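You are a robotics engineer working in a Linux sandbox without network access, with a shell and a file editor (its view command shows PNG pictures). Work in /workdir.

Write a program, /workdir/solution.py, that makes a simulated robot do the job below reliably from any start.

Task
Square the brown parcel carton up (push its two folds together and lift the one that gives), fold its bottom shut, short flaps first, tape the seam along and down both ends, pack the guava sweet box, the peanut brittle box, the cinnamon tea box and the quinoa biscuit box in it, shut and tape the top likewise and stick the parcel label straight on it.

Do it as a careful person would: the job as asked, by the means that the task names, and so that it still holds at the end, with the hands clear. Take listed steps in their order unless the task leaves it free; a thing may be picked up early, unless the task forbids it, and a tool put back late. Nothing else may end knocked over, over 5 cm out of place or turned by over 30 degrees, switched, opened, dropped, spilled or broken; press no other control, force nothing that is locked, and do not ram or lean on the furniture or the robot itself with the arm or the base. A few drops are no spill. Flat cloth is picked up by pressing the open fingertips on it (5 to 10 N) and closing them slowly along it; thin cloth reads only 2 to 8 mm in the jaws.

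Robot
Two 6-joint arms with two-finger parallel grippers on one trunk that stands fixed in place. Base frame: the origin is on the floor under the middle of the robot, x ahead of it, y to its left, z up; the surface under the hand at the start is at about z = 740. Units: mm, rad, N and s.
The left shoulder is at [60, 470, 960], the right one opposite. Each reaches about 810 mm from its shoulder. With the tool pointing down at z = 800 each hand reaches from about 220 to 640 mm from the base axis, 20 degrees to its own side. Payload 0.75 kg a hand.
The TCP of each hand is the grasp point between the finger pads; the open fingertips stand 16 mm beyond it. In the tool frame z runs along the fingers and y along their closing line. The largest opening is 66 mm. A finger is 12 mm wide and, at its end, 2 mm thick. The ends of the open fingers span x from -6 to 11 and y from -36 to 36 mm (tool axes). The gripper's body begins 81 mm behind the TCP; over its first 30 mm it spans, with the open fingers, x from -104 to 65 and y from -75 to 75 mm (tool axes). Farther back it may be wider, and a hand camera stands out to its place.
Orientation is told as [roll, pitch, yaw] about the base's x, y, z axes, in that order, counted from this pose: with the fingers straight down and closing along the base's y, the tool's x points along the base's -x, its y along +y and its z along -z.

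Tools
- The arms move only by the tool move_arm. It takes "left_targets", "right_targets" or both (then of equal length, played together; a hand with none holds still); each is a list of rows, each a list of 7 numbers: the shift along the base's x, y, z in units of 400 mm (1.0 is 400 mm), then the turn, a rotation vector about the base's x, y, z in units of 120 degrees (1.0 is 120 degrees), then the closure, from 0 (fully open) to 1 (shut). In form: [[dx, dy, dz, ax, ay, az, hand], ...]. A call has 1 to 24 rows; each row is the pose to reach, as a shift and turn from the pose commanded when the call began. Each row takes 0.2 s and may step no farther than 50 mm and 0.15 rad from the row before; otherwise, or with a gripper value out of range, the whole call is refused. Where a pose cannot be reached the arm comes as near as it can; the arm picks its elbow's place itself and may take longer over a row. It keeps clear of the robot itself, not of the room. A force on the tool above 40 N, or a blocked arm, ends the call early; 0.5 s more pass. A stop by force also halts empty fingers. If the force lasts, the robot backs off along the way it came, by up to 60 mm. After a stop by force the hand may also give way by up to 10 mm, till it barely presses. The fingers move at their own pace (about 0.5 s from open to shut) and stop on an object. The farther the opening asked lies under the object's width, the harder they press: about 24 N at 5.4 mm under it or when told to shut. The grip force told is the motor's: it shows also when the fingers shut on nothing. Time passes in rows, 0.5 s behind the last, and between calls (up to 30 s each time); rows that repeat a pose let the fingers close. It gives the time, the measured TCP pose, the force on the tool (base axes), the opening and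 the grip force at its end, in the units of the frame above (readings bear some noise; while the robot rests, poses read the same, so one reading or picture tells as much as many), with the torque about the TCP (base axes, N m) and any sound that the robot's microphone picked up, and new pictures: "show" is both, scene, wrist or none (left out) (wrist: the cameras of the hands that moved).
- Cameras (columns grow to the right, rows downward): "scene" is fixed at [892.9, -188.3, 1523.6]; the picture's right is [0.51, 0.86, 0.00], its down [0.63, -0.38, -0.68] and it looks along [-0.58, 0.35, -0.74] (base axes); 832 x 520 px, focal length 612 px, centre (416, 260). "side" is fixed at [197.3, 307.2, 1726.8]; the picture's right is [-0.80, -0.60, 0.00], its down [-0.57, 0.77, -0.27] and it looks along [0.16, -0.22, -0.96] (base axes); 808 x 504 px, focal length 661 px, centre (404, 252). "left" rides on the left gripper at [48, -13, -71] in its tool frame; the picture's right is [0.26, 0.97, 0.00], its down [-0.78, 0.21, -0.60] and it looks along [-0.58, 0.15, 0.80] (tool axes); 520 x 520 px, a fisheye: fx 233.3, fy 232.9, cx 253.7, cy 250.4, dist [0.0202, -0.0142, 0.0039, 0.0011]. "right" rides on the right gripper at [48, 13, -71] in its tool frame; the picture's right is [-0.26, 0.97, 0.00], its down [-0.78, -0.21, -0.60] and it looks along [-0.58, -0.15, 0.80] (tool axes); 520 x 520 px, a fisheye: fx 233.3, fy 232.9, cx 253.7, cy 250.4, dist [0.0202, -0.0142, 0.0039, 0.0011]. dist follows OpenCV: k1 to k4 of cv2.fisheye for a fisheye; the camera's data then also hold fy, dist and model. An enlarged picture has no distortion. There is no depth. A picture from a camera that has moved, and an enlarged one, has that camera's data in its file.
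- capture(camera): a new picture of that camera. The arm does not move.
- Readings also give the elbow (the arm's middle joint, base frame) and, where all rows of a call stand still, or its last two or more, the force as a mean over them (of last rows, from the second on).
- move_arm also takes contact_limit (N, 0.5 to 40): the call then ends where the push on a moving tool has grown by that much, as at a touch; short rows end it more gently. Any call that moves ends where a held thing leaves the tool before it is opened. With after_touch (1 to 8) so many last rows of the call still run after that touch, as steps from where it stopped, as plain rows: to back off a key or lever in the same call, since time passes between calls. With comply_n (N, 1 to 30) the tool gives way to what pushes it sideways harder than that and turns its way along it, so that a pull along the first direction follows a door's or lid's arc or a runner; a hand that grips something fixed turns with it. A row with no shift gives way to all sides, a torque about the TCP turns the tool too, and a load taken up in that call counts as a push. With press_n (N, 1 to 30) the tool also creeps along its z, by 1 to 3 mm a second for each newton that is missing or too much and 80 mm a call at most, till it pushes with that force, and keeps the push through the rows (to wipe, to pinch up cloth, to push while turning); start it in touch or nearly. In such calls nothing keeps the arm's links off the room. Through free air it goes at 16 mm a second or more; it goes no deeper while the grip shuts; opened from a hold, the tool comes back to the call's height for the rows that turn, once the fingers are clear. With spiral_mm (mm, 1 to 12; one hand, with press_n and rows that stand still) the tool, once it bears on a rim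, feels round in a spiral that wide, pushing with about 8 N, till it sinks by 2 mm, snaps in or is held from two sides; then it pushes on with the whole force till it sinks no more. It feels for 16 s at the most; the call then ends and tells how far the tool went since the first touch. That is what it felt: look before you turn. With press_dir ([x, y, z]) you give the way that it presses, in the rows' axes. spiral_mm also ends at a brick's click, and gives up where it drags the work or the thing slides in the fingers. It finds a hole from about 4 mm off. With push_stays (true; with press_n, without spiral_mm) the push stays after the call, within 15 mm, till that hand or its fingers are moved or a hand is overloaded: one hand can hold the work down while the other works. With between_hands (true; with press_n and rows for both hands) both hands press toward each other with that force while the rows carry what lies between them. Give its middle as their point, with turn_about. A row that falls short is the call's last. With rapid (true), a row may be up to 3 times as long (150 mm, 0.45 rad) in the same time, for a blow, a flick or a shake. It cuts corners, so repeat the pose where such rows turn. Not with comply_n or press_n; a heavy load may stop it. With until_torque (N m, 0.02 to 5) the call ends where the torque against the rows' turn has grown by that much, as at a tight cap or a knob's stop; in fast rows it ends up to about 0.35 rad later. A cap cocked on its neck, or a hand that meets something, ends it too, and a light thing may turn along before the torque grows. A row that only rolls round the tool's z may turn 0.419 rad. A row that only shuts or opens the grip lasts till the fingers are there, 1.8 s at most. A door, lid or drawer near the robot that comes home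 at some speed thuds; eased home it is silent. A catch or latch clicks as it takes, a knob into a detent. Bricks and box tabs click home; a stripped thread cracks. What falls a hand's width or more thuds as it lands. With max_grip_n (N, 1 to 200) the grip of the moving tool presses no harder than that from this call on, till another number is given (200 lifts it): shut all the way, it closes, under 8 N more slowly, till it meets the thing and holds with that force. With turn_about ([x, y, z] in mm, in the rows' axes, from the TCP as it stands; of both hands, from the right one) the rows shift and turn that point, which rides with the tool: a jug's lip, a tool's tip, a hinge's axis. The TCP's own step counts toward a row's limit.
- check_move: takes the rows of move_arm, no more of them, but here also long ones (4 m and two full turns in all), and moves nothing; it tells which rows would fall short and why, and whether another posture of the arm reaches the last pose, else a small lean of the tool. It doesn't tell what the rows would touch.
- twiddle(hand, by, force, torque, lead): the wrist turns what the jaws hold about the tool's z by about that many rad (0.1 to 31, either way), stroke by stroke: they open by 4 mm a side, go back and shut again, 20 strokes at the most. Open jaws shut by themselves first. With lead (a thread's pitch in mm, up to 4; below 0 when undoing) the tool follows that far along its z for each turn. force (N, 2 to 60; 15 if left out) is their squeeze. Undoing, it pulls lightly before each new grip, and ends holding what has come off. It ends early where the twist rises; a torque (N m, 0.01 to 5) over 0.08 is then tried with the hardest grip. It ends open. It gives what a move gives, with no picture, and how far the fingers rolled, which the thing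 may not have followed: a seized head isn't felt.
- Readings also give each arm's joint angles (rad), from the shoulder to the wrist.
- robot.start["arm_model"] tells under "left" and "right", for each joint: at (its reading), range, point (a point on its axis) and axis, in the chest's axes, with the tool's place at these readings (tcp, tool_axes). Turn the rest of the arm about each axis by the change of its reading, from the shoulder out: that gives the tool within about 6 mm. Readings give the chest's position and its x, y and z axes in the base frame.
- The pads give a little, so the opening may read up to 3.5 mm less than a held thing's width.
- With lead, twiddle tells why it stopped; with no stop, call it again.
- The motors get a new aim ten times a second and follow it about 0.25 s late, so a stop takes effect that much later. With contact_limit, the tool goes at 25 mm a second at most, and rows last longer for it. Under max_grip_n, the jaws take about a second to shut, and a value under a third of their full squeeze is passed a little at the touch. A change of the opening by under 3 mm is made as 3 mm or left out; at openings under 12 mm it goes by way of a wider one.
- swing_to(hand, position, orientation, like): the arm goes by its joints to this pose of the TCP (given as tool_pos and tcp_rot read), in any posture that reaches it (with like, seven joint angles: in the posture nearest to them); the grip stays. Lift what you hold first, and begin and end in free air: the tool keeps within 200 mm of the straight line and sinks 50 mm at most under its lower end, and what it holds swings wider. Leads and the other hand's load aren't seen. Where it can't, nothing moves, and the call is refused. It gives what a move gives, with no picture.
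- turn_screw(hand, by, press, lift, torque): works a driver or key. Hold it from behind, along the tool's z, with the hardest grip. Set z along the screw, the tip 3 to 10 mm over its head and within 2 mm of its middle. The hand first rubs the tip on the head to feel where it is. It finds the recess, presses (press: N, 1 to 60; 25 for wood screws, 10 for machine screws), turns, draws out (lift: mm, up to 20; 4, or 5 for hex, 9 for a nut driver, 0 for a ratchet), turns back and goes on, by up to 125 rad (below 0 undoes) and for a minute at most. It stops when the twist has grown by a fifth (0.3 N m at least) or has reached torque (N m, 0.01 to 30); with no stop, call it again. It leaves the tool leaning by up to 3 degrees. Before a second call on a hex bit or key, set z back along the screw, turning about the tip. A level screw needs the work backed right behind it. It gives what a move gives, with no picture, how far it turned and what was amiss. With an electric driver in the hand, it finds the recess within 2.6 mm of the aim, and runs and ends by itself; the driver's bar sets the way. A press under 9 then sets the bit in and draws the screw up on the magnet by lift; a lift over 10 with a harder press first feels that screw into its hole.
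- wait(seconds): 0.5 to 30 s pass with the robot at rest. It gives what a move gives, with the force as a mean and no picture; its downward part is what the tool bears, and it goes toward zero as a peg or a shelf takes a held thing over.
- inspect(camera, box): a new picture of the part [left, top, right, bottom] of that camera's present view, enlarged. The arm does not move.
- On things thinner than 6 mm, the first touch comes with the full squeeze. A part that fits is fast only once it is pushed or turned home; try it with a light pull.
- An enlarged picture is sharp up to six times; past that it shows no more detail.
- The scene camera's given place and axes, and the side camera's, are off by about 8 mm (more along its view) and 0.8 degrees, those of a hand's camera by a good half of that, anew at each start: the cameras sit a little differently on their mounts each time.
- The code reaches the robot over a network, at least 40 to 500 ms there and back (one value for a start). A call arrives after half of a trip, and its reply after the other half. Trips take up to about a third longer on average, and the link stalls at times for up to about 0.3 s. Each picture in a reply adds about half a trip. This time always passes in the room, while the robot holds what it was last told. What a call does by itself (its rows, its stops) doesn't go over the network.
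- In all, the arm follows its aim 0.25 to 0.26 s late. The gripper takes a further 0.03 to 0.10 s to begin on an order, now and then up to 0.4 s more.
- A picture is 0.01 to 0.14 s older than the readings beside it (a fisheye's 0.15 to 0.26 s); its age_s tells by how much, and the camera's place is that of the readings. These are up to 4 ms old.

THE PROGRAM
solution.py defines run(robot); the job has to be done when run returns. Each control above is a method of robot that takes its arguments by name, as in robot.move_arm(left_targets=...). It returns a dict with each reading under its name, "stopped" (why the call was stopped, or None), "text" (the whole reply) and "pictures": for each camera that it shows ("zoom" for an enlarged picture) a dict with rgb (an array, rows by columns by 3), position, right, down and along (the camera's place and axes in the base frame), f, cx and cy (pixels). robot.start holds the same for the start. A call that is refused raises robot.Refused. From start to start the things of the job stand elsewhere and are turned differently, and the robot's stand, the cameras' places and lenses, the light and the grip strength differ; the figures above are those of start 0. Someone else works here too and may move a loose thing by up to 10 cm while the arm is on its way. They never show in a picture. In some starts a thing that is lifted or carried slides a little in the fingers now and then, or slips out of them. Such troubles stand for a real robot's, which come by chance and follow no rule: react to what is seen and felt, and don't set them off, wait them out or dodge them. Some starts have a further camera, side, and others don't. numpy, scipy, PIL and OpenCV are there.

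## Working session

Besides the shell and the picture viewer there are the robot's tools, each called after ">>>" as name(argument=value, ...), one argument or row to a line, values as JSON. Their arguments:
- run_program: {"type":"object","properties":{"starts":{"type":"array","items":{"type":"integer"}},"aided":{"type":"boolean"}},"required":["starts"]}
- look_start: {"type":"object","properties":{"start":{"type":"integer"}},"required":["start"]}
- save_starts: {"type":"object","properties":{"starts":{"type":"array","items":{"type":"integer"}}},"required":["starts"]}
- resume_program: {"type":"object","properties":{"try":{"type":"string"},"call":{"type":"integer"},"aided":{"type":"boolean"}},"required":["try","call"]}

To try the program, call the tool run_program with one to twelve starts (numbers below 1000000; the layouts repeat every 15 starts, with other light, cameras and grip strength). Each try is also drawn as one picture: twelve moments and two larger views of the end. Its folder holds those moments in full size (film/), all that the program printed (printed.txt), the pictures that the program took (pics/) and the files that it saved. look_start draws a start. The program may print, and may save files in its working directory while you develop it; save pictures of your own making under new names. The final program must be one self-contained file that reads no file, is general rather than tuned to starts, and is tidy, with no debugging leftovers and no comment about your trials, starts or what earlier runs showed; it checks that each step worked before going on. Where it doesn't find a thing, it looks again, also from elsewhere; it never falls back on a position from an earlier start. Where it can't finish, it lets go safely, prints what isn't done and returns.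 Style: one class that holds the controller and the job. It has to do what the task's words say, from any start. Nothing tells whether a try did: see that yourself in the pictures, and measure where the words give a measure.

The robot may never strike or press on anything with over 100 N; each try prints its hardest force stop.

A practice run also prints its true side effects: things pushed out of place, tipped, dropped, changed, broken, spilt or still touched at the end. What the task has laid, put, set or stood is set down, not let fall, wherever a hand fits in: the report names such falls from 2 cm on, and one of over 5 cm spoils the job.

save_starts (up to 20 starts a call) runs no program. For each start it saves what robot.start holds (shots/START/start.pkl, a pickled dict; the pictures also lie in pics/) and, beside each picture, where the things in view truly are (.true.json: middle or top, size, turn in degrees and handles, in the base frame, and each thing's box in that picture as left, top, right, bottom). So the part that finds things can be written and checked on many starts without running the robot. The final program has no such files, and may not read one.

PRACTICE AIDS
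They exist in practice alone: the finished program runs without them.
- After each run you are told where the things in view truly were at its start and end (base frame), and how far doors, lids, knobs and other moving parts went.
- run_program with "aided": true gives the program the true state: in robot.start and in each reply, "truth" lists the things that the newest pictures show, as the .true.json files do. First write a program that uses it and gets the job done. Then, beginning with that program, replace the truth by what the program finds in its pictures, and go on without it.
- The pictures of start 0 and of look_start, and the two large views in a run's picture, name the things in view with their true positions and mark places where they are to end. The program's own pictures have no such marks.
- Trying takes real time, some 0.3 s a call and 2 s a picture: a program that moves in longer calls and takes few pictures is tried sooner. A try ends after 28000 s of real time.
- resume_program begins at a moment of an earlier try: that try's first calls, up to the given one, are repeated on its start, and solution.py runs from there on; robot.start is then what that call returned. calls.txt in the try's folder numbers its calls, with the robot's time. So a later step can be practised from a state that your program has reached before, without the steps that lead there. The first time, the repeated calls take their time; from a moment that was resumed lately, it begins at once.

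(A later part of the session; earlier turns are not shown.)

>>> run_program(
  starts=[4],
  aided=true,
)

```text
start 4: the program ran to its end; ended at 2 s after 4 calls; force stops 0; side effects: none; picture: runs/002_start4/film.png
truly, at the start (base frame, mm): guava sweet box middle [361.0, -20.0, 768.0], turned -84.0 degrees; brown parcel carton inside top [444.0, 338.0, 818.0], turned -109.0 degrees; peanut brittle box middle [372.0, -132.0, 766.0], turned -84.0 degrees; cinnamon tea box middle [446.0, -12.0, 769.0], turned -84.0 degrees; quinoa biscuit box middle [457.0, -123.0, 767.0], turned -84.0 degrees; parcel label middle [576.0, 3.0, 815.0], turned -82.0 degrees; brown parcel carton left bottom flap middle [417.0, 384.0, 748.0], turned to 0.0 degrees (shut 90.0, open 0.0); brown parcel carton front bottom flap middle [402.0, 352.0, 742.0], turned to 0.0 degrees (shut 90.0, open 0.0); brown parcel carton left wall middle [497.0, 356.0, 748.0], turned to 2.0 degrees (shut 90.0, open 0.0); brown parcel carton left top flap middle [578.0, 328.0, 748.0], turned to 0.0 degrees (shut 90.0, open 0.0); brown parcel carton front top flap middle [570.0, 294.0, 742.0], turned to 0.0 degrees (shut 90.0, open 0.0); red tape gun middle [501.0, 618.0, 769.0], turned 3.0 degrees; brown parcel carton back bottom flap middle [353.0, 210.0, 751.0], turned to 0.0 degrees (shut 90.0, open 0.0); brown parcel carton back wall middle [437.0, 181.0, 751.0], turned to 178.0 degrees (shut 90.0, open 0.0); goods board middle [409.0, -72.0, 744.0], turned -84.0 degrees; brown parcel carton right bottom flap middle [345.0, 176.0, 744.0], turned to -0.0 degrees (shut 90.0, open 0.0)
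truly, at the end (base frame, mm): brown parcel carton middle [486.0, 323.0, 742.0], turned -109.0 degrees; guava sweet box middle [361.0, -20.0, 768.0], turned -84.0 degrees; brown parcel carton inside top [444.0, 338.0, 818.0], turned -109.0 degrees; peanut brittle box middle [372.0, -132.0, 766.0], turned -84.0 degrees; cinnamon tea box middle [446.0, -12.0, 769.0], turned -84.0 degrees; quinoa biscuit box middle [457.0, -123.0, 767.0], turned -84.0 degrees; parcel label middle [576.0, 3.0, 815.0], turned -82.0 degrees; brown parcel carton left bottom flap middle [417.0, 384.0, 748.0], turned to 0.0 degrees (shut 90.0, open 0.0); brown parcel carton front bottom flap middle [402.0, 352.0, 742.0], turned to 0.0 degrees (shut 90.0, open 0.0); brown parcel carton left wall middle [497.0, 356.0, 748.0], turned to 2.0 degrees (shut 90.0, open 0.0); brown parcel carton left top flap middle [578.0, 328.0, 748.0], turned to 0.0 degrees (shut 90.0, open 0.0); red tape gun middle [501.0, 618.0, 769.0], turned 3.0 degrees; brown parcel carton front top flap middle [570.0, 294.0, 742.0], turned to 0.0 degrees (shut 90.0, open 0.0); brown parcel carton back bottom flap middle [353.0, 210.0, 751.0], turned to 0.0 degrees (shut 90.0, open 0.0); brown parcel carton back wall middle [437.0, 181.0, 751.0], turned to 178.0 degrees (shut 90.0, open 0.0); goods board middle [409.0, -72.0, 744.0], turned -84.0 degrees
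truly, parts that move: brown parcel carton left bottom flap turns from 90 (shut) to 0 (open) degrees: 0 at the start, 0 to 0 on the way, 0 at the end; brown parcel carton front bottom flap turns from 90 (shut) to 0 (open) degrees: 0 at the start, 0 to 0 on the way, 0 at the end; brown parcel carton left wall turns from 90 (shut) to 0 (open) degrees: 2 at the start, 2 to 2 on the way, 2 at the end; brown parcel carton left top flap turns from 90 (shut) to 0 (open) degrees: 0 at the start, 0 to 0 on the way, 0 at the end; brown parcel carton front top flap turns from 90 (shut) to 0 (open) degrees: 0 at the start, 0 to 0 on the way, 0 at the end; brown parcel carton back bottom flap turns from 90 (shut) to 0 (open) degrees: 0 at the start, 0 to 0 on the way, 0 at the end; brown parcel carton back wall turns from 90 (shut) to 0 (open) degrees: 178 at the start, 178 to 178 on the way, 178 at the end; brown parcel carton right bottom flap turns from 90 (shut) to 0 (open) degrees: -0 at the start, -0 to -0 on the way, -0 at the end
{'position': array([-101.4, 1094.6, 2134.4]), 'right': array([-0.8773, -0.48  ,  0.    ]), 'down': array([-0.3723,  0.6805, -0.6311]), 'along': array([ 0.3029, -0.5536, -0.7757]), 'f': 1615.0, 'cx': 791.3, 'cy': 316.5, 'age_s': 0.05, 'rgb': (520, 832, 3)}
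{'position': array([-101.4, 1094.6, 2134.4]), 'right': array([-0.8773, -0.48  ,  0.    ]), 'down': array([-0.3723,  0.6805, -0.6311]), 'along': array([ 0.3029, -0.5536, -0.7757]), 'f': 3095.5, 'cx': 1016.2, 'cy': -346.7, 'age_s': 0.052, 'rgb': (520, 832, 3)}
{'position': array([-101.4, 1094.6, 2134.4]), 'right': array([-0.8773, -0.48  ,  0.    ]), 'down': array([-0.3723,  0.6805, -0.6311]), 'along': array([ 0.3029, -0.5536, -0.7757]), 'f': 3714.6, 'cx': 343.2, 'cy': 468.0, 'age_s': 0.037, 'rgb': (520, 832, 3)}
{'position': array([-101.4, 1094.6, 2134.4]), 'right': array([-0.8773, -0.48  ,  0.    ]), 'down': array([-0.3723,  0.6805, -0.6311]), 'along': array([ 0.3029, -0.5536, -0.7757]), 'f': 2476.4, 'cx': 558.1, 'cy': 34.7, 'age_s': 0.058, 'rgb': (520, 832, 3)}
['Refused', 'start']
```

```bash
cd /workdir; find runs | head -50; cat runs/002_start4/calls.txt
```

```text
runs
runs/002_start4
runs/002_start4/film
runs/002_start4/film/01_0s.png
runs/002_start4/film/03_0s.png
runs/002_start4/film/07_2s.png
runs/002_start4/film/06_2s.png
runs/002_start4/film/09_2s.png
runs/002_start4/film/02_0s.png
runs/002_start4/film/00_0s.png
runs/002_start4/film/04_0s.png
runs/002_start4/film/05_0s.png
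runs/002_start4/film/10_2s.png
runs/002_start4/film/11_2s.png
runs/002_start4/film/08_2s.png
runs/002_start4/carton.png
runs/002_start4/calls.txt
runs/002_start4/solution.py
runs/002_start4/printed.txt
runs/002_start4/feeder.png
runs/002_start4/pics
runs/002_start4/pics/004_zoom.png
runs/002_start4/pics/000_scene.png
runs/002_start4/pics/003_zoom.json
runs/002_start4/pics/000_left.json
runs/002_start4/pics/000_left.png
runs/002_start4/pics/002_zoom.json
runs/002_start4/pics/000_scene.json
runs/002_start4/pics/000_right.png
runs/002_start4/pics/001_zoom.png
runs/002_start4/pics/001_zoom.json
runs/002_start4/pics/004_zoom.json
runs/002_start4/pics/000_side.json
runs/002_start4/pics/003_zoom.png
runs/002_start4/pics/002_zoom.png
runs/002_start4/pics/000_right.json
runs/002_start4/pics/000_side.png
runs/002_start4/placard.png
runs/002_start4/film.png
runs/002_start4/gun.png
1 0.1 s inspect
2 0.6 s inspect
3 1.1 s inspect
4 1.6 s inspect
```

View /workdir/runs/002_start4/placard.png

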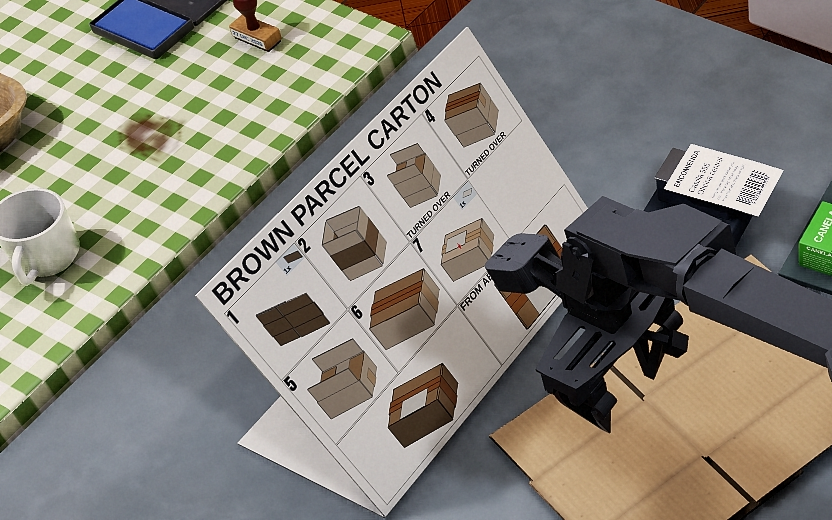

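View /workdir/runs/002_start4/gun.png

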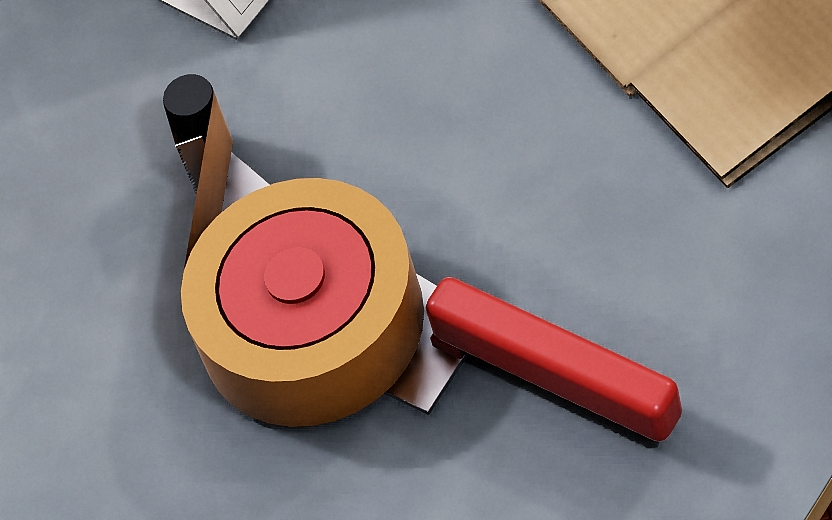

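View /workdir/runs/002_start4/film.png

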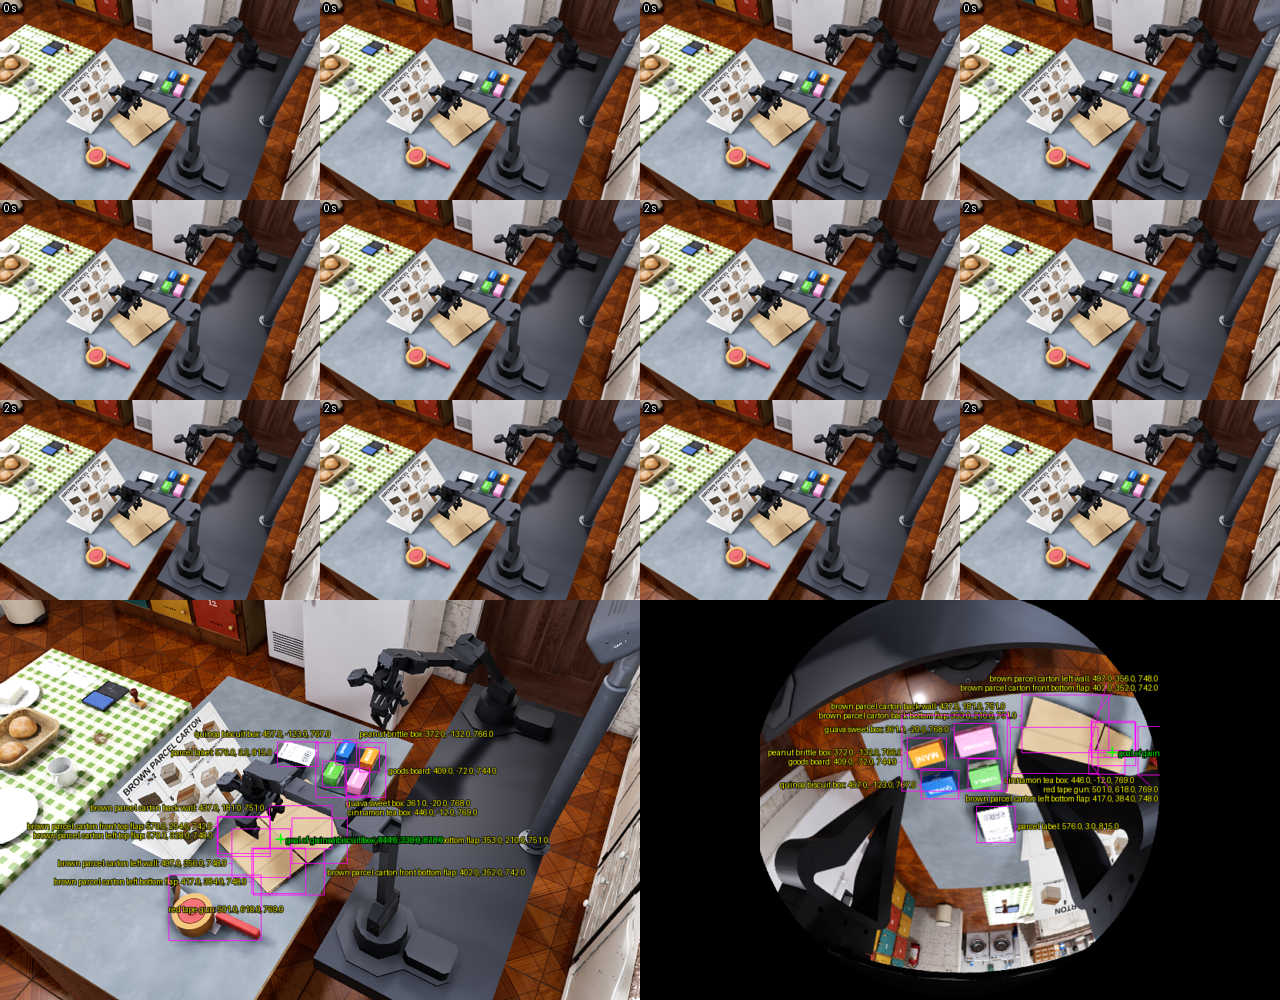

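```bash
cd /workdir; cat > solution.py <<'EOF'
import numpy as np
from PIL import Image
def proj(p, X):
    d=np.array(X,float)-p['position']; z=d@p['along']
    return np.array([p['cx']+p['f']*(d@p['right'])/z, p['cy']+p['f']*(d@p['down'])/z]), z
def run(robot):
    T={t['name']:t for t in robot.start['truth']} if isinstance(robot.start['truth'],list) else robot.start['truth']
    print(T)
    def z(cam, box, name):
        try:
            r = robot.inspect(camera=cam, box=[int(b) for b in box])
        except robot.Refused as e:
            print(name,e); return
        Image.fromarray(r['pictures']['zoom']['rgb']).save(name+'.png')
    for cam in ('scene','side'):
        if cam not in robot.start['pictures']: continue
        p=robot.start['pictures'][cam]
        H,W=p['rgb'].shape[:2]
        lab=np.array(T['parcel label']['centre'])
        bw=np.array(T['brown parcel carton back wall']['centre'])
        for name,X,s in (('label',lab,100),('gun',[480,600,770],190),('carton',bw+[0,70,0],230),('plac',[bw[0]+300,bw[1]+80,900],230)):
            c,d=proj(p,X); h=s*p['f']/d
            b=[max(0,c[0]-h),max(0,c[1]-h*.62),min(W,c[0]+h),min(H,c[1]+h*.62)]
            if b[2]>b[0]+10 and b[3]>b[1]+10: z(cam,b,cam+'_'+name)
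EOF
```

```text
(no output)
```

>>> run_program(
  starts=[0,1,5],
  aided=true,
)

```text
start 0: the program ran to its end; ended at 7 s after 8 calls; force stops 0; side effects: none; picture: runs/003_start0/film.png
truly, at the start (base frame, mm): guava sweet box middle [348.0, -59.0, 768.0], turned -92.0 degrees; brown parcel carton inside top [374.0, 258.0, 818.0], turned -56.0 degrees; peanut brittle box middle [344.0, -171.0, 766.0], turned -92.0 degrees; cinnamon tea box middle [434.0, -62.0, 769.0], turned -92.0 degrees; quinoa biscuit box middle [430.0, -174.0, 767.0], turned -92.0 degrees; parcel label middle [548.0, -21.0, 815.0], turned -96.0 degrees; brown parcel carton left top flap middle [462.0, 359.0, 748.0], turned to 0.0 degrees (shut 90.0, open 0.0); brown parcel carton left wall middle [391.0, 312.0, 748.0], turned to 2.0 degrees (shut 90.0, open 0.0); brown parcel carton front top flap middle [485.0, 332.0, 742.0], turned to 0.0 degrees (shut 90.0, open 0.0); goods board middle [389.0, -116.0, 744.0], turned -92.0 degrees; brown parcel carton left bottom flap middle [321.0, 265.0, 748.0], turned to 0.0 degrees (shut 90.0, open 0.0); brown parcel carton front bottom flap middle [337.0, 234.0, 742.0], turned to 0.0 degrees (shut 90.0, open 0.0); brown parcel carton back top flap middle [568.0, 207.0, 751.0], turned to 0.0 degrees (shut 90.0, open 0.0); brown parcel carton back wall middle [494.0, 158.0, 751.0], turned to 178.0 degrees (shut 90.0, open 0.0); red tape gun middle [452.0, 592.0, 769.0], turned -2.0 degrees; brown parcel carton back bottom flap middle [420.0, 109.0, 751.0], turned to 0.0 degrees (shut 90.0, open 0.0)
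truly, at the end (base frame, mm): guava sweet box middle [348.0, -59.0, 768.0], turned -92.0 degrees; brown parcel carton inside top [374.0, 258.0, 818.0], turned -56.0 degrees; peanut brittle box middle [344.0, -171.0, 766.0], turned -92.0 degrees; cinnamon tea box middle [434.0, -62.0, 769.0], turned -92.0 degrees; quinoa biscuit box middle [430.0, -174.0, 767.0], turned -92.0 degrees; parcel label middle [548.0, -21.0, 815.0], turned -96.0 degrees; brown parcel carton left top flap middle [462.0, 359.0, 748.0], turned to 0.0 degrees (shut 90.0, open 0.0); brown parcel carton left wall middle [391.0, 312.0, 748.0], turned to 2.0 degrees (shut 90.0, open 0.0); brown parcel carton front top flap middle [485.0, 332.0, 742.0], turned to 0.0 degrees (shut 90.0, open 0.0); goods board middle [389.0, -116.0, 744.0], turned -92.0 degrees; brown parcel carton left bottom flap middle [321.0, 265.0, 748.0], turned to 0.0 degrees (shut 90.0, open 0.0); brown parcel carton front bottom flap middle [337.0, 234.0, 742.0], turned to 0.0 degrees (shut 90.0, open 0.0); brown parcel carton back top flap middle [568.0, 207.0, 751.0], turned to 0.0 degrees (shut 90.0, open 0.0); brown parcel carton back wall middle [494.0, 158.0, 751.0], turned to 178.0 degrees (shut 90.0, open 0.0); red tape gun middle [452.0, 592.0, 769.0], turned -2.0 degrees; brown parcel carton back bottom flap middle [420.0, 109.0, 751.0], turned to 0.0 degrees (shut 90.0, open 0.0)
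truly, parts that move: brown parcel carton left top flap turns from 90 (shut) to 0 (open) degrees: 0 at the start, 0 to 0 on the way, 0 at the end; brown parcel carton left wall turns from 90 (shut) to 0 (open) degrees: 2 at the start, 2 to 2 on the way, 2 at the end; brown parcel carton front top flap turns from 90 (shut) to 0 (open) degrees: 0 at the start, 0 to 0 on the way, 0 at the end; brown parcel carton left bottom flap turns from 90 (shut) to 0 (open) degrees: 0 at the start, 0 to 0 on the way, 0 at the end; brown parcel carton front bottom flap turns from 90 (shut) to 0 (open) degrees: 0 at the start, 0 to 0 on the way, 0 at the end; brown parcel carton back top flap turns from 90 (shut) to 0 (open) degrees: 0 at the start, 0 to 0 on the way, 0 at the end; brown parcel carton back wall turns from 90 (shut) to 0 (open) degrees: 178 at the start, 178 to 178 on the way, 178 at the end; brown parcel carton back bottom flap turns from 90 (shut) to 0 (open) degrees: 0 at the start, 0 to 0 on the way, 0 at the end
'yaw': -96.0, 'tilt': 0, 'foot_top_z': [814.0, 816.0]}, 'brown parcel carton left top flap': {'name': 'brown parcel carton left top flap', 'centre': [462.0, 359.0, 748.0], 'handles': [[487.0, 376.0, 748.0]], 'moves': 'turns', 'axis': [-0.55, 0.83, -0.03], 'pivot': [430.0, 338.0, 748.0], 'now': 0.0, 'shut_open': [90.0, 0.0]}, 'brown parcel carton left wall': {'name': 'brown parcel carton left wall', 'centre': [391.0, 312.0, 748.0], 'moves': 'turns', 'axis': [-0.83, -0.55, 0.0], 'pivot': [433.0, 250.0, 749.0], 'now': 2.0, 'shut_open': [90.0, 0.0]}, 'brown parcel carton front top flap': {'name': 'brown parcel carton front top flap', 'centre': [485.0, 332.0, 742.0], 'handles': [[509.0, 349.0, 742.0]], 'moves': 'turns', 'axis': [0.55, -0.83, 0.0], 'pivot': [453.0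, 311.0, 742.0], 'now': 0.0, 'shut_open': [90.0, 0.0]}, 'goods board': {'name': 'goods board', 'centre': [389.0, -116.0, 744.0], 'size': [220.0, 170.0, 9.0], 'yaw': -92.0, 'tilt': 0, 'foot_top_z': [740.0, 749.0]}, 'brown parcel carton left bottom flap': {'name': 'brown parcel carton left bottom flap', 'centre': [321.0, 265.0, 748.0], 'handles': [[309.0, 228.0, 749.0]], 'moves': 'turns', 'axis': [0.55, -0.83, 0.03], 'pivot': [352.0, 286.0, 748.0], 'now': 0.0, 'shut_open': [90.0, 0.0]}, 'brown parcel carton front bottom flap': {'name': 'brown parcel carton front bottom flap', 'centre': [337.0, 234.0, 742.0], 'handles': [[292.0, 247.0, 742.0]], 'moves': 'turns', 'axis': [-0.55, 0.83, 0.0], 'pivot': [369.0, 255.0, 742.0], 'now': 0.0, 'shut_open': [90.0, 0.0]}, 'brown parcel carton back top flap': {'name': 'brown parcel carton back top flap', 'centre': [568.0, 207.0, 751.0], 'handles': [[593.0, 224.0, 751.0]], 'moves': 'turns', 'axis': [-0.55, 0.83, 0.0], 'pivot': [536.0, 186.0, 751.0], 'now': 0.0, 'shut_open': [90.0, 0.0]}, 'brown parcel carton back wall': {'name': 'brown parcel carton back wall', 'centre': [494.0, 158.0, 751.0], 'moves': 'turns', 'axis': [-0.83, -0.55, 0.0], 'pivot': [555.0, 67.0, 749.0], 'now': 178.0, 'shut_open': [90.0, 0.0]}, 'red tape gun': {'name': 'red tape gun', 'centre': [452.0, 592.0, 769.0], 'size': [307.0, 125.0, 58.0], 'yaw': -2.0, 'tilt': 0, 'foot_top_z': [740.0, 798.0], 'handles': [[358.0, 577.0, 769.0]]}, 'brown parcel carton back bottom flap': {'name': 'brown parcel carton back bottom flap', 'centre': [420.0, 109.0, 751.0], 'handles': [[415.0, 63.0, 751.0]], 'moves': 'turns', 'axis': [0.55, -0.83, 0.0], 'pivot': [452.0, 130.0, 751.0], 'now': 0.0, 'shut_open': [90.0, 0.0]}}

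start 1: the program ran to its end; ended at 3 s after 8 calls; force stops 0; side effects: none; picture: runs/003_start1/film.png
truly, at the start (base frame, mm): guava sweet box middle [366.0, 4.0, 768.0], turned -104.0 degrees; brown parcel carton inside top [406.0, 357.0, 818.0], turned -91.0 degrees; peanut brittle box middle [340.0, -105.0, 766.0], turned -104.0 degrees; cinnamon tea box middle [450.0, -17.0, 769.0], turned -104.0 degrees; quinoa biscuit box middle [424.0, -126.0, 767.0], turned -104.0 degrees; parcel label middle [562.0, 5.0, 815.0], turned -102.0 degrees; brown parcel carton left bottom flap middle [366.0, 393.0, 748.0], turned to 0.0 degrees (shut 90.0, open 0.0); brown parcel carton front bottom flap middle [362.0, 358.0, 742.0], turned to 0.0 degrees (shut 90.0, open 0.0); brown parcel carton left wall middle [451.0, 392.0, 748.0], turned to 2.0 degrees (shut 90.0, open 0.0); brown parcel carton left top flap middle [536.0, 391.0, 748.0], turned to 0.0 degrees (shut 90.0, open 0.0); brown parcel carton back bottom flap middle [360.0, 208.0, 751.0], turned to 0.0 degrees (shut 90.0, open 0.0); brown parcel carton front top flap middle [539.0, 355.0, 742.0], turned to 0.0 degrees (shut 90.0, open 0.0); brown parcel carton back wall middle [449.0, 207.0, 751.0], turned to 178.0 degrees (shut 90.0, open 0.0); brown parcel carton right bottom flap middle [363.0, 173.0, 744.0], turned to -0.0 degrees (shut 90.0, open 0.0); brown parcel carton right wall middle [448.0, 171.0, 744.0], turned to 2.0 degrees (shut 90.0, open 0.0); brown parcel carton back top flap middle [537.0, 206.0, 751.0], turned to 0.0 degrees (shut 90.0, open 0.0)
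truly, at the end (base frame, mm): guava sweet box middle [366.0, 4.0, 768.0], turned -104.0 degrees; brown parcel carton inside top [406.0, 357.0, 818.0], turned -91.0 degrees; peanut brittle box middle [340.0, -105.0, 766.0], turned -104.0 degrees; cinnamon tea box middle [450.0, -17.0, 769.0], turned -104.0 degrees; quinoa biscuit box middle [424.0, -126.0, 767.0], turned -104.0 degrees; parcel label middle [562.0, 5.0, 815.0], turned -102.0 degrees; brown parcel carton left bottom flap middle [366.0, 393.0, 748.0], turned to 0.0 degrees (shut 90.0, open 0.0); brown parcel carton front bottom flap middle [362.0, 358.0, 742.0], turned to 0.0 degrees (shut 90.0, open 0.0); brown parcel carton left wall middle [451.0, 392.0, 748.0], turned to 2.0 degrees (shut 90.0, open 0.0); brown parcel carton left top flap middle [536.0, 391.0, 748.0], turned to 0.0 degrees (shut 90.0, open 0.0); brown parcel carton back bottom flap middle [360.0, 208.0, 751.0], turned to 0.0 degrees (shut 90.0, open 0.0); brown parcel carton front top flap middle [539.0, 355.0, 742.0], turned to 0.0 degrees (shut 90.0, open 0.0); brown parcel carton back wall middle [449.0, 207.0, 751.0], turned to 178.0 degrees (shut 90.0, open 0.0); brown parcel carton right bottom flap middle [363.0, 173.0, 744.0], turned to -0.0 degrees (shut 90.0, open 0.0); brown parcel carton right wall middle [448.0, 171.0, 744.0], turned to 2.0 degrees (shut 90.0, open 0.0); brown parcel carton back top flap middle [537.0, 206.0, 751.0], turned to 0.0 degrees (shut 90.0, open 0.0)
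truly, parts that move: brown parcel carton left bottom flap turns from 90 (shut) to 0 (open) degrees: 0 at the start, 0 to 0 on the way, 0 at the end; brown parcel carton front bottom flap turns from 90 (shut) to 0 (open) degrees: 0 at the start, 0 to 0 on the way, 0 at the end; brown parcel carton left wall turns from 90 (shut) to 0 (open) degrees: 2 at the start, 2 to 2 on the way, 2 at the end; brown parcel carton left top flap turns from 90 (shut) to 0 (open) degrees: 0 at the start, 0 to 0 on the way, 0 at the end; brown parcel carton back bottom flap turns from 90 (shut) to 0 (open) degrees: 0 at the start, 0 to 0 on the way, 0 at the end; brown parcel carton front top flap turns from 90 (shut) to 0 (open) degrees: 0 at the start, 0 to 0 on the way, 0 at the end; brown parcel carton back wall turns from 90 (shut) to 0 (open) degrees: 178 at the start, 178 to 178 on the way, 178 at the end; brown parcel carton right bottom flap turns from 90 (shut) to 0 (open) degrees: -0 at the start, -0 to -0 on the way, -0 at the end
', 'centre': [366.0, 393.0, 748.0], 'handles': [[336.0, 369.0, 749.0]], 'moves': 'turns', 'axis': [-0.01, -1.0, 0.03], 'pivot': [404.0, 392.0, 748.0], 'now': 0.0, 'shut_open': [90.0, 0.0]}, 'brown parcel carton front bottom flap': {'name': 'brown parcel carton front bottom flap', 'centre': [362.0, 358.0, 742.0], 'handles': [[332.0, 394.0, 742.0]], 'moves': 'turns', 'axis': [0.01, 1.0, 0.0], 'pivot': [400.0, 357.0, 742.0], 'now': 0.0, 'shut_open': [90.0, 0.0]}, 'brown parcel carton left wall': {'name': 'brown parcel carton left wall', 'centre': [451.0, 392.0, 748.0], 'moves': 'turns', 'axis': [-1.0, 0.01, 0.0], 'pivot': [450.0, 317.0, 749.0], 'now': 2.0, 'shut_open': [90.0, 0.0]}, 'brown parcel carton left top flap': {'name': 'brown parcel carton left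 top flap', 'centre': [536.0, 391.0, 748.0], 'handles': [[566.0, 390.0, 748.0]], 'moves': 'turns', 'axis': [0.01, 1.0, -0.03], 'pivot': [498.0, 391.0, 748.0], 'now': 0.0, 'shut_open': [90.0, 0.0]}, 'brown parcel carton back bottom flap': {'name': 'brown parcel carton back bottom flap', 'centre': [360.0, 208.0, 751.0], 'handles': [[330.0, 172.0, 751.0]], 'moves': 'turns', 'axis': [-0.01, -1.0, 0.0], 'pivot': [398.0, 207.0, 751.0], 'now': 0.0, 'shut_open': [90.0, 0.0]}, 'brown parcel carton front top flap': {'name': 'brown parcel carton front top flap', 'centre': [539.0, 355.0, 742.0], 'handles': [[569.0, 355.0, 742.0]], 'moves': 'turns', 'axis': [-0.01, -1.0, 0.0], 'pivot': [501.0, 356.0, 742.0], 'now': 0.0, 'shut_open': [90.0, 0.0]}, 'brown parcel carton back wall': {'name': 'brown parcel carton back wall', 'centre': [449.0, 207.0, 751.0], 'moves': 'turns', 'axis': [-1.0, 0.01, 0.0], 'pivot': [447.0, 97.0, 749.0], 'now': 178.0, 'shut_open': [90.0, 0.0]}, 'brown parcel carton right bottom flap': {'name': 'brown parcel carton right bottom flap', 'centre': [363.0, 173.0, 744.0], 'handles': [[334.0, 197.0, 744.0]], 'moves': 'turns', 'axis': [0.01, 1.0, -0.03], 'pivot': [401.0, 172.0, 744.0], 'now': -0.0, 'shut_open': [90.0, 0.0]}, 'brown parcel carton right wall': {'name': 'brown parcel carton right wall', 'centre': [448.0, 171.0, 744.0], 'moves': 'turns', 'axis': [-1.0, 0.01, 0.0], 'pivot': [449.0, 247.0, 743.0], 'now': 2.0, 'shut_open': [90.0, 0.0]}, 'brown parcel carton back top flap': {'name': 'brown parcel carton back top flap', 'centre': [537.0, 206.0, 751.0], 'handles': [[567.0, 205.0, 751.0]], 'moves': 'turns', 'axis': [0.01, 1.0, 0.0], 'pivot': [499.0, 206.0, 751.0], 'now': 0.0, 'shut_open': [90.0, 0.0]}}

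start 5: the program ran to its end; ended at 3 s after 8 calls; force stops 0; side effects: none; picture: runs/003_start5/film.png
truly, at the start (base frame, mm): guava sweet box middle [405.0, -127.0, 768.0], turned 81.0 degrees; brown parcel carton inside top [388.0, 371.0, 818.0], turned -73.0 degrees; peanut brittle box middle [423.0, -16.0, 766.0], turned 81.0 degrees; cinnamon tea box middle [320.0, -113.0, 769.0], turned 81.0 degrees; quinoa biscuit box middle [338.0, -3.0, 767.0], turned 81.0 degrees; parcel label middle [544.0, 32.0, 815.0], turned -77.0 degrees; goods board middle [371.0, -65.0, 744.0], turned 81.0 degrees; brown parcel carton right bottom flap middle [404.0, 183.0, 744.0], turned to -0.0 degrees (shut 90.0, open 0.0); brown parcel carton back bottom flap middle [390.0, 215.0, 751.0], turned to 0.0 degrees (shut 90.0, open 0.0); brown parcel carton left bottom flap middle [339.0, 393.0, 748.0], turned to 0.0 degrees (shut 90.0, open 0.0); brown parcel carton front bottom flap middle [345.0, 358.0, 742.0], turned to 0.0 degrees (shut 90.0, open 0.0); label feeder middle [569.0, 38.0, 777.0], turned -77.0 degrees; brown parcel carton left wall middle [420.0, 418.0, 748.0], turned to 2.0 degrees (shut 90.0, open 0.0); brown parcel carton right wall middle [485.0, 208.0, 744.0], turned to 2.0 degrees (shut 90.0, open 0.0); brown parcel carton back wall middle [475.0, 241.0, 751.0], turned to 178.0 degrees (shut 90.0, open 0.0); brown parcel carton left top flap middle [501.0, 443.0, 748.0], turned to 0.0 degrees (shut 90.0, open 0.0)
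truly, at the end (base frame, mm): guava sweet box middle [405.0, -127.0, 768.0], turned 81.0 degrees; brown parcel carton inside top [388.0, 371.0, 818.0], turned -73.0 degrees; peanut brittle box middle [423.0, -16.0, 766.0], turned 81.0 degrees; cinnamon tea box middle [320.0, -113.0, 769.0], turned 81.0 degrees; quinoa biscuit box middle [338.0, -3.0, 767.0], turned 81.0 degrees; parcel label middle [544.0, 32.0, 815.0], turned -77.0 degrees; goods board middle [371.0, -65.0, 744.0], turned 81.0 degrees; brown parcel carton right bottom flap middle [404.0, 183.0, 744.0], turned to -0.0 degrees (shut 90.0, open 0.0); brown parcel carton back bottom flap middle [390.0, 215.0, 751.0], turned to 0.0 degrees (shut 90.0, open 0.0); brown parcel carton left bottom flap middle [339.0, 393.0, 748.0], turned to 0.0 degrees (shut 90.0, open 0.0); brown parcel carton front bottom flap middle [345.0, 358.0, 742.0], turned to 0.0 degrees (shut 90.0, open 0.0); label feeder middle [569.0, 38.0, 777.0], turned -77.0 degrees; brown parcel carton left wall middle [420.0, 418.0, 748.0], turned to 2.0 degrees (shut 90.0, open 0.0); brown parcel carton right wall middle [485.0, 208.0, 744.0], turned to 2.0 degrees (shut 90.0, open 0.0); brown parcel carton back wall middle [475.0, 241.0, 751.0], turned to 178.0 degrees (shut 90.0, open 0.0); brown parcel carton left top flap middle [501.0, 443.0, 748.0], turned to 0.0 degrees (shut 90.0, open 0.0)
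truly, parts that move: brown parcel carton right bottom flap turns from 90 (shut) to 0 (open) degrees: -0 at the start, -0 to -0 on the way, -0 at the end; brown parcel carton back bottom flap turns from 90 (shut) to 0 (open) degrees: 0 at the start, 0 to 0 on the way, 0 at the end; brown parcel carton left bottom flap turns from 90 (shut) to 0 (open) degrees: 0 at the start, 0 to 0 on the way, 0 at the end; brown parcel carton front bottom flap turns from 90 (shut) to 0 (open) degrees: 0 at the start, 0 to 0 on the way, 0 at the end; brown parcel carton left wall turns from 90 (shut) to 0 (open) degrees: 2 at the start, 2 to 2 on the way, 2 at the end; brown parcel carton right wall turns from 90 (shut) to 0 (open) degrees: 2 at the start, 2 to 2 on the way, 2 at the end; brown parcel carton back wall turns from 90 (shut) to 0 (open) degrees: 178 at the start, 178 to 178 on the way, 178 at the end; brown parcel carton left top flap turns from 90 (shut) to 0 (open) degrees: 0 at the start, 0 to 0 on the way, 0 at the end
'parcel label', 'centre': [544.0, 32.0, 815.0], 'size': [76.0, 114.0, 0.0], 'yaw': -77.0, 'tilt': 0, 'foot_top_z': [814.0, 816.0]}, 'goods board': {'name': 'goods board', 'centre': [371.0, -65.0, 744.0], 'size': [220.0, 170.0, 9.0], 'yaw': 81.0, 'tilt': 0, 'foot_top_z': [740.0, 749.0]}, 'brown parcel carton right bottom flap': {'name': 'brown parcel carton right bottom flap', 'centre': [404.0, 183.0, 744.0], 'handles': [[368.0, 197.0, 744.0]], 'moves': 'turns', 'axis': [-0.3, 0.95, -0.03], 'pivot': [440.0, 194.0, 744.0], 'now': -0.0, 'shut_open': [90.0, 0.0]}, 'brown parcel carton back bottom flap': {'name': 'brown parcel carton back bottom flap', 'centre': [390.0, 215.0, 751.0], 'handles': [[372.0, 172.0, 751.0]], 'moves': 'turns', 'axis': [0.3, -0.96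, 0.0], 'pivot': [426.0, 226.0, 751.0], 'now': 0.0, 'shut_open': [90.0, 0.0]}, 'brown parcel carton left bottom flap': {'name': 'brown parcel carton left bottom flap', 'centre': [339.0, 393.0, 748.0], 'handles': [[317.0, 361.0, 749.0]], 'moves': 'turns', 'axis': [0.3, -0.95, 0.03], 'pivot': [375.0, 404.0, 748.0], 'now': 0.0, 'shut_open': [90.0, 0.0]}, 'brown parcel carton front bottom flap': {'name': 'brown parcel carton front bottom flap', 'centre': [345.0, 358.0, 742.0], 'handles': [[306.0, 384.0, 742.0]], 'moves': 'turns', 'axis': [-0.3, 0.96, 0.0], 'pivot': [382.0, 370.0, 742.0], 'now': 0.0, 'shut_open': [90.0, 0.0]}, 'label feeder': {'name': 'label feeder', 'centre': [569.0, 38.0, 777.0], 'size': [110.0, 118.0, 75.0], 'yaw': -77.0, 'tilt': 0, 'foot_top_z': [740.0, 815.0]}, 'brown parcel carton left wall': {'name': 'brown parcel carton left wall', 'centre': [420.0, 418.0, 748.0], 'moves': 'turns', 'axis': [-0.96, -0.3, 0.0], 'pivot': [442.0, 346.0, 749.0], 'now': 2.0, 'shut_open': [90.0, 0.0]}, 'brown parcel carton right wall': {'name': 'brown parcel carton right wall', 'centre': [485.0, 208.0, 744.0], 'moves': 'turns', 'axis': [-0.96, -0.3, 0.0], 'pivot': [463.0, 280.0, 743.0], 'now': 2.0, 'shut_open': [90.0, 0.0]}, 'brown parcel carton back wall': {'name': 'brown parcel carton back wall', 'centre': [475.0, 241.0, 751.0], 'moves': 'turns', 'axis': [-0.96, -0.3, 0.0], 'pivot': [507.0, 136.0, 749.0], 'now': 178.0, 'shut_open': [90.0, 0.0]}, 'brown parcel carton left top flap': {'name': 'brown parcel carton left top flap', 'centre': [501.0, 443.0, 748.0], 'handles': [[529.0, 452.0, 748.0]], 'moves': 'turns', 'axis': [-0.3, 0.95, -0.03], 'pivot': [464.0, 432.0, 748.0], 'now': 0.0, 'shut_open': [90.0, 0.0]}}
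```

```bash
cd /workdir; cat > mont.py <<'EOF'
import sys
from PIL import Image, ImageDraw
def mont(out, files, cols=2, w=None):
    ims=[Image.open(f).convert('RGB') for f in files]
    if w: ims=[i.resize((w,int(i.height*w/i.width)),Image.LANCZOS) for i in ims]
    cw=max(i.width for i in ims); ch=max(i.height for i in ims)
    rows=(len(ims)+cols-1)//cols
    W=Image.new('RGB',(cw*cols,ch*rows))
    d=ImageDraw.Draw(W)
    for j,im in enumerate(ims):
        W.paste(im,((j%cols)*cw,(j//cols)*ch))
        d.text(((j%cols)*cw+3,(j//cols)*ch+3),files[j].split('/')[-1],fill=(255,255,0))
    W.save(out)
if __name__=='__main__':
    mont(sys.argv[1], sys.argv[4:], int(sys.argv[2]), int(sys.argv[3]) or None)
EOF
python3 mont.py v/a.png 2 0 runs/003_start0/scene_gun.png runs/003_start1/scene_gun.png runs/003_start1/side_gun.png runs/003_start0/scene_label.png runs/003_start1/scene_label.png runs/003_start5/scene_label.png; python3 mont.py v/b.png 2 0 runs/003_start1/scene_plac.png runs/003_start5/scene_plac.png runs/003_start0/scene_carton.png runs/003_start1/scene_carton.png
```

```text
(no output)
```

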